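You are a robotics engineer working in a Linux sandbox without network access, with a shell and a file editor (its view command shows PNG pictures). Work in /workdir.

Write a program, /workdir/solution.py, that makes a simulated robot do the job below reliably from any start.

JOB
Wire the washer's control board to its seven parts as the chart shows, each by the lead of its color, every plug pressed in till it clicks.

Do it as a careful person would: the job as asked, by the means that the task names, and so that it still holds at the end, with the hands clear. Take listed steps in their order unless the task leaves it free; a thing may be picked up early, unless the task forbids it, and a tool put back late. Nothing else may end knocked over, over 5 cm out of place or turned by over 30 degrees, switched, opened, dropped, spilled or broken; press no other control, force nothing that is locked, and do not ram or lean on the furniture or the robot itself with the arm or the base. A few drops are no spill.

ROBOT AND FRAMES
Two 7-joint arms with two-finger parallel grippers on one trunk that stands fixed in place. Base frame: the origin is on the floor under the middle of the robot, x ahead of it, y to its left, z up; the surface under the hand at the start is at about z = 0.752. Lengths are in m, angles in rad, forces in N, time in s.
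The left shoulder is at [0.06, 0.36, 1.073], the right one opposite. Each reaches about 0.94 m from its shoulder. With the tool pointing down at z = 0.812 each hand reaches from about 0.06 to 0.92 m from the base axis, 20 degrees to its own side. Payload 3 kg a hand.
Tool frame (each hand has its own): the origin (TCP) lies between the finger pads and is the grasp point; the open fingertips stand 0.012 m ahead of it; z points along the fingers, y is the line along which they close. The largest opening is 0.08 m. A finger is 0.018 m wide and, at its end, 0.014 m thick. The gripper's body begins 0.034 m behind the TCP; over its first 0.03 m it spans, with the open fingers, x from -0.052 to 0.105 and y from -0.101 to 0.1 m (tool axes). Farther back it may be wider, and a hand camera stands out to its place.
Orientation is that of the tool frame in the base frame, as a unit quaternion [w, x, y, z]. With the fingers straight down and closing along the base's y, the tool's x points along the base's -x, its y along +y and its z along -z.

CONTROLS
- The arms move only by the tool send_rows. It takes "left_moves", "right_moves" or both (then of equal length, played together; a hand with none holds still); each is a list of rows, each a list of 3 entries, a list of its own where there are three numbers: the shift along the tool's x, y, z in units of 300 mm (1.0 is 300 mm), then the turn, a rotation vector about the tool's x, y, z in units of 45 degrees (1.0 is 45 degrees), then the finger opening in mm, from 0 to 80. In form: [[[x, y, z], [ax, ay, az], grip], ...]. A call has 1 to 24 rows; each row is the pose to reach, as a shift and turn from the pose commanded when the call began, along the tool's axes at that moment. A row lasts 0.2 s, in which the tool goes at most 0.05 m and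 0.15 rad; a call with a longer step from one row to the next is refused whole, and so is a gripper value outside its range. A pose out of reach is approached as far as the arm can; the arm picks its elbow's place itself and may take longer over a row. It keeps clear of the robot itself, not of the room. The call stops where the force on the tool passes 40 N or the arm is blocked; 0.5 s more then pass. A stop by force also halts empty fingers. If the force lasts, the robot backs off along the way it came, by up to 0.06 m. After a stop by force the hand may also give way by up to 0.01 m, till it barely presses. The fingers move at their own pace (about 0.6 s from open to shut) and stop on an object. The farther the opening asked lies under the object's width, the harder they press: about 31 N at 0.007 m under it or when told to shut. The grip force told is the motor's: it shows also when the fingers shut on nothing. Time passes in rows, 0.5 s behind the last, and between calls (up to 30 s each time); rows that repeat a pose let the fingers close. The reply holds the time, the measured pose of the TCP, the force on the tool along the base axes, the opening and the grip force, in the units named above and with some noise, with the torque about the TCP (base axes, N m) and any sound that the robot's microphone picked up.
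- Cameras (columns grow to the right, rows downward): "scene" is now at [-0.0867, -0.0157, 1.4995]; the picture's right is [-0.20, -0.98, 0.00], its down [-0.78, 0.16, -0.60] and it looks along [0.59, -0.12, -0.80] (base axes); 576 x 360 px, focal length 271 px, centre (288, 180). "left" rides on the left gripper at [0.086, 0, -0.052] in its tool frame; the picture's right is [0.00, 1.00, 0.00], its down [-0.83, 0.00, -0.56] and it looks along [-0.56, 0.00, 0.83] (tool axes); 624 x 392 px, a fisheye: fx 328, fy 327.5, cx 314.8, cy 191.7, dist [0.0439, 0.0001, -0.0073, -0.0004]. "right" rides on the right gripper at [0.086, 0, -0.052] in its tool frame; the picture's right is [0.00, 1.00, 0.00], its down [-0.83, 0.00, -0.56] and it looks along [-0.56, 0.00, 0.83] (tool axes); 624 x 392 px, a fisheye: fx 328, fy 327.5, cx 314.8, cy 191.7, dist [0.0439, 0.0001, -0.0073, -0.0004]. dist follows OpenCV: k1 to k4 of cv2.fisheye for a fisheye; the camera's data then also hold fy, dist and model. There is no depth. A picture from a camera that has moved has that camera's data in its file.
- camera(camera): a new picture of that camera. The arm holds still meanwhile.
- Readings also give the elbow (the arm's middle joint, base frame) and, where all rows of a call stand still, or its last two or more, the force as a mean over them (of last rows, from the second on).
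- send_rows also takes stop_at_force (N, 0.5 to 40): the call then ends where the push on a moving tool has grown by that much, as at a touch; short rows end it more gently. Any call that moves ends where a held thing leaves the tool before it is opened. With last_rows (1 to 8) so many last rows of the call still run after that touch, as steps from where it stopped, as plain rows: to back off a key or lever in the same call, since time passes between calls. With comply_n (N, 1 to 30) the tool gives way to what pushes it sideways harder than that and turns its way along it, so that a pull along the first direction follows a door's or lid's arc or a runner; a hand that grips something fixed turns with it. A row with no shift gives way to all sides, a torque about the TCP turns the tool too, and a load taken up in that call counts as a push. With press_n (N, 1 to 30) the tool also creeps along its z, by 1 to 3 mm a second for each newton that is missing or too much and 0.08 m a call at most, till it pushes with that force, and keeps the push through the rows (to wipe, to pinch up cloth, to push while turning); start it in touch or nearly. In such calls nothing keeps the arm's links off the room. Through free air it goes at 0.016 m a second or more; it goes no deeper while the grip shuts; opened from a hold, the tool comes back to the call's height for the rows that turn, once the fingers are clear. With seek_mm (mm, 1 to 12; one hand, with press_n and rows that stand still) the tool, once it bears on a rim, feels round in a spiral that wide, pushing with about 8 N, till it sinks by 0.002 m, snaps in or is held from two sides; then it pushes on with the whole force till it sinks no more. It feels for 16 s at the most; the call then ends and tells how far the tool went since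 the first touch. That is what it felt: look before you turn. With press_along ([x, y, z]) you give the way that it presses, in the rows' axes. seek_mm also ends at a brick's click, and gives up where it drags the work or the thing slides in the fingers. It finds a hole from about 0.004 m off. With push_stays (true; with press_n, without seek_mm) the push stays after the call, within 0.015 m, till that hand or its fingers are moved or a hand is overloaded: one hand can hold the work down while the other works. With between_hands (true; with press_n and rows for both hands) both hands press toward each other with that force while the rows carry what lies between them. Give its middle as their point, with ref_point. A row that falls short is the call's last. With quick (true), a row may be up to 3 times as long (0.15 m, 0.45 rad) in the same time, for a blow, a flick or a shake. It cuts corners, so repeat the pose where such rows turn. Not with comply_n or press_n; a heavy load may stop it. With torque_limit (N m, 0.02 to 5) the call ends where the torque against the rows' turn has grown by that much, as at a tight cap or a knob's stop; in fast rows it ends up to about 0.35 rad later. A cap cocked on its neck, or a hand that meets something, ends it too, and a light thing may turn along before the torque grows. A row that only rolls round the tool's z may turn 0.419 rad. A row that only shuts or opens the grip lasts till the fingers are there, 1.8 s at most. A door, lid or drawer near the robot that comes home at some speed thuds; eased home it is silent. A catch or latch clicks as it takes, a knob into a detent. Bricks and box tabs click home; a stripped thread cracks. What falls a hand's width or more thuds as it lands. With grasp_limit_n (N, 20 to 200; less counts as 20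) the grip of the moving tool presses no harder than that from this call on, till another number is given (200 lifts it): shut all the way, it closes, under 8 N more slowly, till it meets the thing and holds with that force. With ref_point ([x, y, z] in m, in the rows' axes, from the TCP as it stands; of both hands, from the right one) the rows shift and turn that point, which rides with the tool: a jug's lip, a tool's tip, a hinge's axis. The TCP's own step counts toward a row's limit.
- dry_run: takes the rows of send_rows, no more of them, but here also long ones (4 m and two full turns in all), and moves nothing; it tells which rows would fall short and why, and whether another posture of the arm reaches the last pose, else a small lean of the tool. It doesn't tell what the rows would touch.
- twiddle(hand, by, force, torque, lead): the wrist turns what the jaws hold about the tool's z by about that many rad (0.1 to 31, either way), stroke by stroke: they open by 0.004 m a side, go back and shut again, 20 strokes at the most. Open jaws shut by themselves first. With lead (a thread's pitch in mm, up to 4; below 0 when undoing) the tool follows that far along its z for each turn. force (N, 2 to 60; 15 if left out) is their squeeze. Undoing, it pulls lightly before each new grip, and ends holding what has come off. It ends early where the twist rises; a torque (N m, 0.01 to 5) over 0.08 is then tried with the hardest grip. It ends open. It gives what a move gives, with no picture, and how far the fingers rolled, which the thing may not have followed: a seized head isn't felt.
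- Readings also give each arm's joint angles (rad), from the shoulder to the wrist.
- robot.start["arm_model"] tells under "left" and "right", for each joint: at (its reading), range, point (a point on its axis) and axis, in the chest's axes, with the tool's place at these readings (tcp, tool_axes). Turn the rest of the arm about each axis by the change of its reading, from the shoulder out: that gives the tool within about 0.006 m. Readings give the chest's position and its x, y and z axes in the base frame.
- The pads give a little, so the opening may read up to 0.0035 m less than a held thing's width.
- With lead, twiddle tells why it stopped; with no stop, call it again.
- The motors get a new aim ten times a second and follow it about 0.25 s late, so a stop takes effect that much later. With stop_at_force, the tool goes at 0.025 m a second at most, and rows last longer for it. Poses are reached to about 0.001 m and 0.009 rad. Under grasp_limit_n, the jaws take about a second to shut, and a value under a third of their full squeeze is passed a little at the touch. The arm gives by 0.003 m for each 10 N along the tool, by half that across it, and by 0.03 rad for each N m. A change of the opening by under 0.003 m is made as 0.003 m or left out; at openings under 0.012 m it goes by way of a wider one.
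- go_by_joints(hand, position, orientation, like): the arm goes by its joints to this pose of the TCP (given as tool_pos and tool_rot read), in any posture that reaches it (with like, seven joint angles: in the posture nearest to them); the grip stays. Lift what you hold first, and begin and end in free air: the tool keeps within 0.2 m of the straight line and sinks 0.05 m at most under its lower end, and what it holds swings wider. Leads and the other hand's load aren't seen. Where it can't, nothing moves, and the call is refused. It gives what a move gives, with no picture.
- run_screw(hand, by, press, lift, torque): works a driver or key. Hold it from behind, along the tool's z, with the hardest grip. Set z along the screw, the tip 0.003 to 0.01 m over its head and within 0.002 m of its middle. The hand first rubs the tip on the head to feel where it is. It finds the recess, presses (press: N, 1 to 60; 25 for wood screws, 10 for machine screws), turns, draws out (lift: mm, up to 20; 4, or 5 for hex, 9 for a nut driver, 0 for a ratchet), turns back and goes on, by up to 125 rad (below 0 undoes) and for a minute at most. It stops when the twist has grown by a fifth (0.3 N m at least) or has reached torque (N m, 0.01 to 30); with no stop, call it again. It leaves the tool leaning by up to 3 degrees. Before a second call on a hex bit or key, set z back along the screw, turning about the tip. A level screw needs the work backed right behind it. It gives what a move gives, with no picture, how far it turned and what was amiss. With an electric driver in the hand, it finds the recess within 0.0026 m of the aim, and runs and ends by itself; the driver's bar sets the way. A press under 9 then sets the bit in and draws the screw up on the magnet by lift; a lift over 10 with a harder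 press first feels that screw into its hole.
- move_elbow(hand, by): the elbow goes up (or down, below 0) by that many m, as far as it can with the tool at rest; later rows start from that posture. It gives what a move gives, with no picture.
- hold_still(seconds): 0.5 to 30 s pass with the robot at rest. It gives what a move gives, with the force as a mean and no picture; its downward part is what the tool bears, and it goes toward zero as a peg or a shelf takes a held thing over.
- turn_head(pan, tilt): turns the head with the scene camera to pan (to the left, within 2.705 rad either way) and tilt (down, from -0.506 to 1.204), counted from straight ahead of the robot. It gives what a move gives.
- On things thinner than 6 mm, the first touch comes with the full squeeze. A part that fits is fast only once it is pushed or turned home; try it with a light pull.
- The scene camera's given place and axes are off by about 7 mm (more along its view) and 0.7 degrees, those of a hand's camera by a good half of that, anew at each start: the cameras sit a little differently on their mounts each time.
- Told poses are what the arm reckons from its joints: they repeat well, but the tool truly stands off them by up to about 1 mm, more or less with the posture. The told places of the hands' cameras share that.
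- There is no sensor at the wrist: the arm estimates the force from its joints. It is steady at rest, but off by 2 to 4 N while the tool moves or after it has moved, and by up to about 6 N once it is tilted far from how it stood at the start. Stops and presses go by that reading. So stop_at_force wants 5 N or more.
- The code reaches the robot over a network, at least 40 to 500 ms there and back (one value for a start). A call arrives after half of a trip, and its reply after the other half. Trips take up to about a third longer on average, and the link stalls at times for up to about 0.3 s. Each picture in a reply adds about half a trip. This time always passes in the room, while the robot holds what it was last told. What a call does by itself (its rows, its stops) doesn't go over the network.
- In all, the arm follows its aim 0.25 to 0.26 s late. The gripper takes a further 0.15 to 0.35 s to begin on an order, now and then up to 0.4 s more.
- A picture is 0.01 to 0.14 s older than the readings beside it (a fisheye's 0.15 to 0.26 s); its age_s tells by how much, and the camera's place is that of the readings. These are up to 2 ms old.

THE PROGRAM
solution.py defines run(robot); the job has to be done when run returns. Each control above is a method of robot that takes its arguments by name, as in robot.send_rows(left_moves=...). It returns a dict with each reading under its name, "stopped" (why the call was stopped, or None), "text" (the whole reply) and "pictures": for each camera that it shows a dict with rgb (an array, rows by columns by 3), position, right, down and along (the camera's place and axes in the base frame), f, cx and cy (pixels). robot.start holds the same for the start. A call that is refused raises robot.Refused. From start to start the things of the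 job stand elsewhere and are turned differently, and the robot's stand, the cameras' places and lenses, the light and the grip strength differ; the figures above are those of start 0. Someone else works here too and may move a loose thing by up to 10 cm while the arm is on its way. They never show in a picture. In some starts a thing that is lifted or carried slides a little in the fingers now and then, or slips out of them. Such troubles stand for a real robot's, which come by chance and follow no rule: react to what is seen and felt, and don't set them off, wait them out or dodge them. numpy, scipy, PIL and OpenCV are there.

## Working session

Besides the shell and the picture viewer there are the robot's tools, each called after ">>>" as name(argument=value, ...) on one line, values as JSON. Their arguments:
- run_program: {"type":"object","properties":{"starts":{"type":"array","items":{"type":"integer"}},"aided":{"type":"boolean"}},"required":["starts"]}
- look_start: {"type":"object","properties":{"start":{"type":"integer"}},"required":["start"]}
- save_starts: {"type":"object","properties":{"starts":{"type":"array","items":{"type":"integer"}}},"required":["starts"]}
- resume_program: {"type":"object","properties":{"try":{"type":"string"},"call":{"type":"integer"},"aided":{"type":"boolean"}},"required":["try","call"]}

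Start 0 reads:
time: 0.0
left_tool_pos: [0.6699, 0.1774, 1.0125]
left_tool_rot: [0.0, 0.001, 1.0, 0.0]
left_wrist_force: [0.0, 0.0, 0.0]
left_ft_torque: [0.0, 0.0, 0.0]
left_grip_width: 0.08
left_grasp_force: 0.0
left_joint angles: [0.201, 0.319, 0.098, 1.796, -0.035, 1.028, 0.312]
left_elbow: [0.2321, 0.3171, 1.3473]
right_tool_pos: [0.5277, -0.2563, 1.0681]
right_tool_rot: [0.0, 0.001, 1.0, 0.0]
right_wrist_force: [0.0, 0.0, 0.0]
right_ft_torque: [0.0, 0.0, 0.0]
right_grip_width: 0.08
right_grasp_force: 0.1
right_joint angles: [0.103, -0.201, 0.112, 2.302, 0.026, 1.038, 0.199]
right_elbow: [0.0761, -0.349, 1.399]
chest position: [0.0001, -0.0, 1.0731]
chest axes: [[1.0, -0.0004, 0.0], [0.0004, 1.0, 0.0], [0.0, 0.0, 1.0]]
head pan, tilt: [-0.201, 0.929]
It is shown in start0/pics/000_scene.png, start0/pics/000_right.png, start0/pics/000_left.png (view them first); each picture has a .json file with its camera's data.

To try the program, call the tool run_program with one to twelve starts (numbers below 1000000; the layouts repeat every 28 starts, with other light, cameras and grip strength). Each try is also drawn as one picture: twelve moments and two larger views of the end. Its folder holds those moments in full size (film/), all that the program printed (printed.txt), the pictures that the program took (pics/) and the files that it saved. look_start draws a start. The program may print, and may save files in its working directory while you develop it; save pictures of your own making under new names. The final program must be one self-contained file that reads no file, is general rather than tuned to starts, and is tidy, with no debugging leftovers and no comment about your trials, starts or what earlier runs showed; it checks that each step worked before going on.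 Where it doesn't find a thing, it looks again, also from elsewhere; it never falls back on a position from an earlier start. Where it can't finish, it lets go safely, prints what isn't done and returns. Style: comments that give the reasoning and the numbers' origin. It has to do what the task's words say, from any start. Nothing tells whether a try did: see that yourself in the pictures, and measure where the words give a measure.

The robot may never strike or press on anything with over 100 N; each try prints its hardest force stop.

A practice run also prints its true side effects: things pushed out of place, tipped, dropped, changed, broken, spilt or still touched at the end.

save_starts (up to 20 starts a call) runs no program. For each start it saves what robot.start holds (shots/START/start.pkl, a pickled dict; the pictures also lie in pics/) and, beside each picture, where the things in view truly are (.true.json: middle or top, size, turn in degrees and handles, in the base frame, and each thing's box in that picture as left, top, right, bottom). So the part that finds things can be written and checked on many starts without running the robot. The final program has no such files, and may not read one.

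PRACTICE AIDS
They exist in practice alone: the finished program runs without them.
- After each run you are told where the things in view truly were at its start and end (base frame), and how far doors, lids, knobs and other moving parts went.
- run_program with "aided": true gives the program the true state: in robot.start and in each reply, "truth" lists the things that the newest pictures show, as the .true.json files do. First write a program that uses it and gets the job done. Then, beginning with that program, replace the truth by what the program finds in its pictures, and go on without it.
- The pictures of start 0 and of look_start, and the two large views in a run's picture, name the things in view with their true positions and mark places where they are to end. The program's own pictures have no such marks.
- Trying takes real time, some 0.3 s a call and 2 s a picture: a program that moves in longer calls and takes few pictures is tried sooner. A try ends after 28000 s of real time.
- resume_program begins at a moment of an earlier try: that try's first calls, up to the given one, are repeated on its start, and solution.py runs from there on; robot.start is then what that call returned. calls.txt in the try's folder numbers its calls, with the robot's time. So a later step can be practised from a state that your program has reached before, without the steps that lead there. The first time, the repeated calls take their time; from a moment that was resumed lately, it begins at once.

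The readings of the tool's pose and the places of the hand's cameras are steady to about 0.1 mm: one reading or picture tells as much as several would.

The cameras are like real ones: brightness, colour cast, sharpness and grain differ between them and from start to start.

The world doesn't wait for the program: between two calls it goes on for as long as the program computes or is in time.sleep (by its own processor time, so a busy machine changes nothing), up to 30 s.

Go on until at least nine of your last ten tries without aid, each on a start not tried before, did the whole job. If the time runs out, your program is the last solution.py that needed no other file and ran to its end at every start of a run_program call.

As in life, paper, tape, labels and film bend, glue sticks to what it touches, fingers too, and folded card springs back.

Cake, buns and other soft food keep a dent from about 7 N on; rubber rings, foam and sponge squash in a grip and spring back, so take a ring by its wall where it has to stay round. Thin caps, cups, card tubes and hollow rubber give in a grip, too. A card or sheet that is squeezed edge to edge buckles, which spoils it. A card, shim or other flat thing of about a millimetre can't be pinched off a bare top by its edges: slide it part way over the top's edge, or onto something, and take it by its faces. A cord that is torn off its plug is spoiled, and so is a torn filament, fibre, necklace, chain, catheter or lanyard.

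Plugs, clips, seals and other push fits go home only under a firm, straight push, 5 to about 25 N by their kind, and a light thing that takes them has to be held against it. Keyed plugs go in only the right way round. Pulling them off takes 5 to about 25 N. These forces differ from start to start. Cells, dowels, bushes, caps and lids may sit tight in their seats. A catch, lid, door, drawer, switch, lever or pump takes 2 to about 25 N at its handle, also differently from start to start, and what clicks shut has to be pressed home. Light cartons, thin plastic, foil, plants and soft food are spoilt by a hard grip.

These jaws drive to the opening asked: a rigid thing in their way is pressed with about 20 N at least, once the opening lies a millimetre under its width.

```bash
cd /workdir; ls -laR . | head -50; cat start0/pics/*.json; nproc; free -g; python3 -c "import cv2, scipy, numpy; print(cv2.__version__, scipy.__version__, numpy.__version__)"
```

```text
.:
total 16
drwxr-xr-x  4 agent agent 4096 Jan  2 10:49 .
drwxr-xr-x 22 root  root  4096 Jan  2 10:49 ..
drwxr-xr-x  2 agent agent 4096 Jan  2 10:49 pics
drwxr-xr-x  3 agent agent 4096 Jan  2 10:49 start0

./pics:
total 8
drwxr-xr-x 2 agent agent 4096 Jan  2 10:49 .
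drwxr-xr-x 4 agent agent 4096 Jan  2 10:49 ..

./start0:
total 12
drwxr-xr-x 3 agent agent 4096 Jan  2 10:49 .
drwxr-xr-x 4 agent agent 4096 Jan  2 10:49 ..
drwxr-xr-x 2 agent agent 4096 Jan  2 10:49 pics

./start0/pics:
total 1044
drwxr-xr-x 2 agent agent   4096 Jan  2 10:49 .
drwxr-xr-x 3 agent agent   4096 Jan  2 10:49 ..
-rw-r--r-- 1 agent agent    273 Jan  1  1970 000_left.json
-rw-r--r-- 1 agent agent 316870 Jan  1  1970 000_left.png
-rw-r--r-- 1 agent agent    272 Jan  1  1970 000_right.json
-rw-r--r-- 1 agent agent 365114 Jan  1  1970 000_right.png
-rw-r--r-- 1 agent agent    198 Jan  1  1970 000_scene.json
-rw-r--r-- 1 agent agent 356712 Jan  1  1970 000_scene.png
{"position": [0.5838, 0.1771, 1.0639], "right": [0.0003, 1.0, -0.0012], "down": [0.8276, 0.0004, 0.5612], "along": [0.5612, -0.0011, -0.8276], "f": 328.0, "cx": 314.8, "cy": 191.7, "fy": 327.5, "dist": [0.0439, 0.0001, -0.0073, -0.0004], "model": "fisheye", "age_s": 0.235}{"position": [0.4412, -0.2562, 1.1199], "right": [0.0005, 1.0, -0.0007], "down": [0.8274, -0.0, 0.5616], "along": [0.5616, -0.0009, -0.8274], "f": 328.0, "cx": 314.8, "cy": 191.7, "fy": 327.5, "dist": [0.0439, 0.0001, -0.0073, -0.0004], "model": "fisheye", "age_s": 0.179}{"position": [-0.0867, -0.0157, 1.4995], "right": [-0.2001, -0.9798, 0.0], "down": [-0.784, 0.1601, -0.5997], "along": [0.5876, -0.12, -0.8002], "f": 271.4, "cx": 288.0, "cy": 180.0, "age_s": 0.049}2
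               total        used        free      shared  buff/cache   available
Mem:               3           0           3           0           0           3
Swap:              0           0           0
4.12.0 1.16.1 2.3.5
```

View /workdir/start0/pics/000_scene.png

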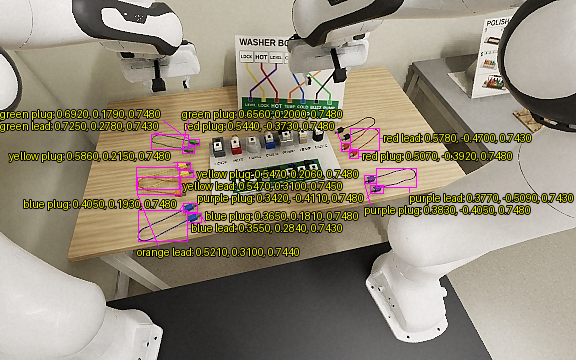

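View /workdir/start0/pics/000_right.png

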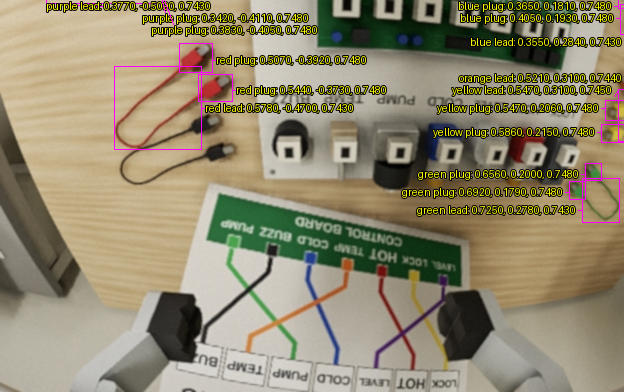

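View /workdir/start0/pics/000_left.png

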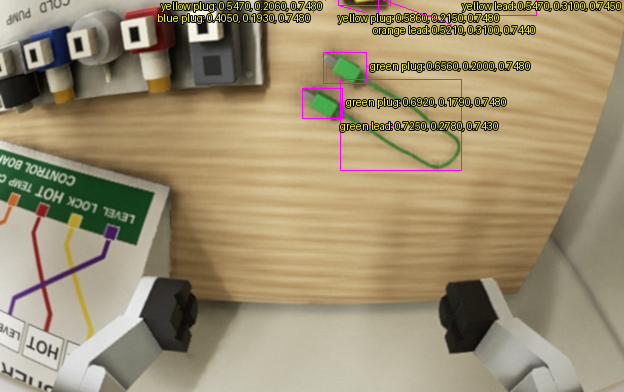

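>>> save_starts(starts=[0,1,2,3,4,5,6,7,8,9,10,11,12,13])

```text
shots/0: start.pkl, pics/000_scene.true.json, pics/000_right.true.json, pics/000_left.true.json
shots/1: start.pkl, pics/000_scene.true.json, pics/000_right.true.json, pics/000_left.true.json
shots/2: start.pkl, pics/000_scene.true.json, pics/000_right.true.json, pics/000_left.true.json
shots/3: start.pkl, pics/000_scene.true.json, pics/000_right.true.json, pics/000_left.true.json
shots/4: start.pkl, pics/000_scene.true.json, pics/000_right.true.json, pics/000_left.true.json
shots/5: start.pkl, pics/000_scene.true.json, pics/000_right.true.json, pics/000_left.true.json
shots/6: start.pkl, pics/000_scene.true.json, pics/000_right.true.json, pics/000_left.true.json
shots/7: start.pkl, pics/000_scene.true.json, pics/000_right.true.json, pics/000_left.true.json
shots/8: start.pkl, pics/000_scene.true.json, pics/000_right.true.json, pics/000_left.true.json
shots/9: start.pkl, pics/000_scene.true.json, pics/000_right.true.json, pics/000_left.true.json
shots/10: start.pkl, pics/000_scene.true.json, pics/000_right.true.json, pics/000_left.true.json
shots/11: start.pkl, pics/000_scene.true.json, pics/000_right.true.json, pics/000_left.true.json
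shots/12: start.pkl, pics/000_scene.true.json, pics/000_right.true.json, pics/000_left.true.json
shots/13: start.pkl, pics/000_scene.true.json, pics/000_right.true.json, pics/000_left.true.json
```

```bash
cd /workdir; ls -R shots/0; cat shots/0/pics/000_scene.true.json; python3 -c "
import pickle
d=pickle.load(open('shots/0/start.pkl','rb'))
for k,v in d.items():
    if k=='pictures':
        for c,p in v.items(): print(c,{a:(b if a!='rgb' else b.shape) for a,b in p.items()})
    else: print(k,repr(v))
"
```

```text
shots/0:
pics
start.pkl

shots/0/pics:
000_left.json
000_left.png
000_left.true.json
000_right.json
000_right.png
000_right.true.json
000_scene.json
000_scene.png
000_scene.true.json
{"time_s": 0.0, "things": [{"name": "yellow lead", "centre": [0.547, 0.31, 0.745], "corners": [[0.542, 0.23, 0.749], [0.582, 0.239, 0.748], [0.552, 0.373, 0.745], [0.522, 0.368, 0.742]], "top_z": 0.749, "box": [136, 167, 179, 189]}, {"name": "yellow plug", "centre": [0.547, 0.206, 0.748], "size": [0.016, 0.016, 0.037], "yaw": -78.0, "tilt": 88, "foot_top_z": [0.74, 0.757], "box": [179, 170, 193, 177]}, {"name": "yellow plug", "centre": [0.586, 0.215, 0.748], "size": [0.016, 0.016, 0.037], "yaw": -138.0, "tilt": 90, "foot_top_z": [0.74, 0.756], "box": [177, 162, 190, 169]}, {"name": "red lead", "centre": [0.578, -0.47, 0.743], "corners": [[0.596, -0.531, 0.742], [0.624, -0.51, 0.742], [0.556, -0.395, 0.748], [0.52, -0.413, 0.748]], "top_z": 0.748, "box": [350, 128, 379, 150]}, {"name": "red plug", "centre": [0.507, -0.392, 0.748], "size": [0.016, 0.016, 0.037], "yaw": -65.0, "tilt": 90, "foot_top_z": [0.74, 0.756], "box": [349, 149, 358, 158]}, {"name": "red plug", "centre": [0.544, -0.373, 0.748], "size": [0.016, 0.016, 0.037], "yaw": -66.0, "tilt": 90, "foot_top_z": [0.74, 0.756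], "box": [341, 143, 350, 151]}, {"name": "purple lead", "centre": [0.377, -0.509, 0.743], "corners": [[0.371, -0.574, 0.742], [0.4, -0.57, 0.742], [0.387, -0.429, 0.748], [0.345, -0.435, 0.748]], "top_z": 0.748, "box": [376, 168, 416, 187]}, {"name": "purple plug", "centre": [0.342, -0.411, 0.748], "size": [0.016, 0.016, 0.037], "yaw": -82.0, "tilt": 90, "foot_top_z": [0.74, 0.756], "box": [370, 185, 383, 193]}, {"name": "purple plug", "centre": [0.383, -0.405, 0.748], "size": [0.016, 0.016, 0.037], "yaw": -79.0, "tilt": 90, "foot_top_z": [0.74, 0.756], "box": [364, 175, 376, 183]}, {"name": "blue lead", "centre": [0.355, 0.284, 0.743], "corners": [[0.358, 0.205, 0.748], [0.398, 0.217, 0.748], [0.351, 0.35, 0.742], [0.321, 0.337, 0.742]], "top_z": 0.748, "box": [138, 210, 187, 241]}, {"name": "blue plug", "centre": [0.365, 0.181, 0.748], "size": [0.016, 0.016, 0.037], "yaw": -75.0, "tilt": 90, "foot_top_z": [0.74, 0.756], "box": [187, 213, 201, 222]}, {"name": "blue plug", "centre": [0.405, 0.193, 0.748], "size": [0.016, 0.016, 0.037], "yaw": -72.0, "tilt": 90, "foot_top_z": [0.74, 0.756], "box": [183, 203, 197, 212]}, {"name": "green lead", "centre": [0.725, 0.278, 0.743], "corners": [[0.705, 0.2, 0.748], [0.769, 0.325, 0.742], [0.74, 0.341, 0.742], [0.668, 0.221, 0.748]], "top_z": 0.748, "box": [151, 134, 188, 149]}, {"name": "green plug", "centre": [0.656, 0.2, 0.748], "size": [0.016, 0.016, 0.037], "yaw": -119.0, "tilt": 90, "foot_top_z": [0.74, 0.756], "box": [182, 146, 194, 153]}, {"name": "green plug", "centre": [0.692, 0.179, 0.748], "size": [0.016, 0.016, 0.037], "yaw": -123.0, "tilt": 90, "foot_top_z": [0.74, 0.756], "box": [188, 139, 199, 145]}, {"name": "orange lead", "centre": [0.521, 0.31, 0.744], "corners": [[0.511, 0.228, 0.748], [0.561, 0.36, 0.742], [0.532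, 0.371, 0.745], [0.47, 0.25, 0.748]], "top_z": 0.748, "box": [137, 177, 180, 194]}]}stopped None
text 'time: 0.0\nleft_tool_pos: [0.6699, 0.1774, 1.0125]\nleft_tool_rot: [0.0, 0.001, 1.0, 0.0]\nleft_wrist_force: [0.0, 0.0, 0.0]\nleft_ft_torque: [0.0, 0.0, 0.0]\nleft_grip_width: 0.08\nleft_grasp_force: 0.0\nleft_joint angles: [0.201, 0.319, 0.098, 1.796, -0.035, 1.028, 0.312]\nleft_elbow: [0.2321, 0.3171, 1.3473]\nright_tool_pos: [0.5277, -0.2563, 1.0681]\nright_tool_rot: [0.0, 0.001, 1.0, 0.0]\nright_wrist_force: [0.0, 0.0, 0.0]\nright_ft_torque: [0.0, 0.0, 0.0]\nright_grip_width: 0.08\nright_grasp_force: 0.1\nright_joint angles: [0.103, -0.201, 0.112, 2.302, 0.026, 1.038, 0.199]\nright_elbow: [0.0761, -0.349, 1.399]\nchest position: [0.0001, -0.0, 1.0731]\nchest axes: [[1.0, -0.0004, 0.0], [0.0004, 1.0, 0.0], [0.0, 0.0, 1.0]]\nhead pan, tilt: [-0.201, 0.929]'
time 0.0
left_tool_pos [0.6699, 0.1774, 1.0125]
left_tool_rot [0.0, 0.001, 1.0, 0.0]
left_wrist_force [0.0, 0.0, 0.0]
left_ft_torque [0.0, 0.0, 0.0]
left_grip_width 0.08
left_grasp_force 0.0
left_joint angles [0.201, 0.319, 0.098, 1.796, -0.035, 1.028, 0.312]
left_elbow [0.2321, 0.3171, 1.3473]
right_tool_pos [0.5277, -0.2563, 1.0681]
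right_tool_rot [0.0, 0.001, 1.0, 0.0]
right_wrist_force [0.0, 0.0, 0.0]
right_ft_torque [0.0, 0.0, 0.0]
right_grip_width 0.08
right_grasp_force 0.1
right_joint angles [0.103, -0.201, 0.112, 2.302, 0.026, 1.038, 0.199]
right_elbow [0.0761, -0.349, 1.399]
chest position [0.0001, -0.0, 1.0731]
chest axes [[1.0, -0.0004, 0.0], [0.0004, 1.0, 0.0], [0.0, 0.0, 1.0]]
head pan, tilt [-0.201, 0.929]
scene {'position': array([-0.0867, -0.0157,  1.4995]), 'right': array([-0.2001, -0.9798,  0.    ]), 'down': array([-0.784 ,  0.1601, -0.5997]), 'along': array([ 0.5876, -0.12  , -0.8002]), 'f': 271.4, 'cx': 288.0, 'cy': 180.0, 'age_s': 0.049, 'rgb': (360, 576, 3)}
right {'position': array([ 0.4412, -0.2562,  1.1199]), 'right': array([ 5.e-04,  1.e+00, -7.e-04]), 'down': array([ 0.8274, -0.    ,  0.5616]), 'along': array([ 0.5616, -0.0009, -0.8274]), 'f': 328.0, 'cx': 314.8, 'cy': 191.7, 'fy': 327.5, 'dist': array([ 0.0439,  0.0001, -0.0073, -0.0004]), 'model': 'fisheye', 'age_s': 0.179, 'rgb': (392, 624, 3)}
left {'position': array([0.5838, 0.1771, 1.0639]), 'right': array([ 3.0e-04,  1.0e+00, -1.2e-03]), 'down': array([8.276e-01, 4.000e-04, 5.612e-01]), 'along': array([ 0.5612, -0.0011, -0.8276]), 'f': 328.0, 'cx': 314.8, 'cy': 191.7, 'fy': 327.5, 'dist': array([ 0.0439,  0.0001, -0.0073, -0.0004]), 'model': 'fisheye', 'age_s': 0.235, 'rgb': (392, 624, 3)}
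arm_model {'left': {'at': [0.20141, 0.31905, 0.09861, 1.79647, -0.0356, 1.028, 0.31259], 'range': [[-2.86234, 2.86234], [-1.72788, 1.72788], [-2.86234, 2.86234], [0.10472, 3.03687], [-2.86234, 2.86234], [-0.57596, 3.12414], [-3.64774, 2.07694]], 'point': [[0.06, 0.36, 0.0], [0.06, 0.36, 0.0], [0.1571, 0.3402, 0.3001], [0.2319, 0.3166, 0.2743], [0.586, 0.2049, 0.1465], [0.586, 0.2049, 0.1465], [0.6697, 0.1777, 0.0395]], 'axis': [[0.0, 0.0, -1.0], [0.2, 0.9798, 0.0], [-0.3073, 0.0627, -0.9495], [0.2906, 0.9563, -0.0309], [-0.8144, 0.2642, 0.5166], [0.3083, 0.9513, -0.0004], [0.0002, 0.0003, 1.0]], 'slides': [False, False, False, False, False, False, False], 'tcp': [0.6697, 0.1777, -0.0605], 'tool_axes': [[-1.0, 0.0008, 0.0002], [0.0008, 1.0, -0.0003], [-0.0002, -0.0003, -1.0]]}, 'right': {'at': [0.1028, -0.20001, 0.11118, 2.30191, 0.02566, 1.0383, 0.19949], 'range': [[-2.86234, 2.86234], [-1.72788, 1.72788], [-2.86234, 2.86234], [0.10472, 3.03687], [-2.86234, 2.86234], [-0.57596, 3.12414], [-3.64774, 2.07694]], 'point': [[0.06, -0.36, 0.0], [0.06, -0.36, 0.0], [-0.0024, -0.3664, 0.3097], [0.0765, -0.3491, 0.326], [0.4415, -0.2734, 0.2022], [0.4415, -0.2734, 0.2022], [0.5278, -0.2561, 0.0952]], 'axis': [[0.0, 0.0, 1.0], [-0.1026, 0.9947, 0.0], [-0.1976, -0.0204, 0.9801], [-0.2101, 0.9774, -0.022], [0.8447, 0.1701, -0.5075], [-0.1974, 0.9803, 0.0001], [0.0002, 0.0001, -1.0]], 'slides': [False, False, False, False, False, False, False], 'tcp': [0.5278, -0.2561, -0.0048], 'tool_axes': [[-1.0, 0.0007, -0.0002], [0.0007, 1.0, 0.0001], [0.0002, 0.0001, -1.0]]}}
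```

>>> save_starts(starts=[14,15,16,17,18,19,20,21,22,23,24,25,26,27])

```text
shots/14: start.pkl, pics/000_scene.true.json, pics/000_right.true.json, pics/000_left.true.json
shots/15: start.pkl, pics/000_scene.true.json, pics/000_right.true.json, pics/000_left.true.json
shots/16: start.pkl, pics/000_scene.true.json, pics/000_right.true.json, pics/000_left.true.json
shots/17: start.pkl, pics/000_scene.true.json, pics/000_right.true.json, pics/000_left.true.json
shots/18: start.pkl, pics/000_scene.true.json, pics/000_right.true.json, pics/000_left.true.json
shots/19: start.pkl, pics/000_scene.true.json, pics/000_right.true.json, pics/000_left.true.json
shots/20: start.pkl, pics/000_scene.true.json, pics/000_right.true.json, pics/000_left.true.json
shots/21: start.pkl, pics/000_scene.true.json, pics/000_right.true.json, pics/000_left.true.json
shots/22: start.pkl, pics/000_scene.true.json, pics/000_right.true.json, pics/000_left.true.json
shots/23: start.pkl, pics/000_scene.true.json, pics/000_right.true.json, pics/000_left.true.json
shots/24: start.pkl, pics/000_scene.true.json, pics/000_right.true.json, pics/000_left.true.json
shots/25: start.pkl, pics/000_scene.true.json, pics/000_right.true.json, pics/000_left.true.json
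shots/26: start.pkl, pics/000_scene.true.json, pics/000_right.true.json, pics/000_left.true.json
shots/27: start.pkl, pics/000_scene.true.json, pics/000_right.true.json, pics/000_left.true.json
```

```bash
cd /workdir; mkdir -p v; python3 -c "
import cv2, numpy as np
im=cv2.imread('shots/0/pics/000_scene.png')
cv2.imwrite('v/a.png',cv2.resize(im[20:260,110:450],None,fx=4,fy=4,interpolation=cv2.INTER_CUBIC))
im=cv2.imread('shots/0/pics/000_right.png')
cv2.imwrite('v/b.png',cv2.resize(im[::-1,::-1],None,fx=2.4,fy=2.4,interpolation=cv2.INTER_CUBIC))
for k in range(2):
    ims=[cv2.imread(f'shots/{i}/pics/000_scene.png') for i in range(k*12+1,k*12+13)]
    cv2.imwrite(f'v/c{k}.png',np.vstack([np.hstack(ims[r*3:r*3+3]) for r in range(4)]))
"
```

```text
(no output)
```

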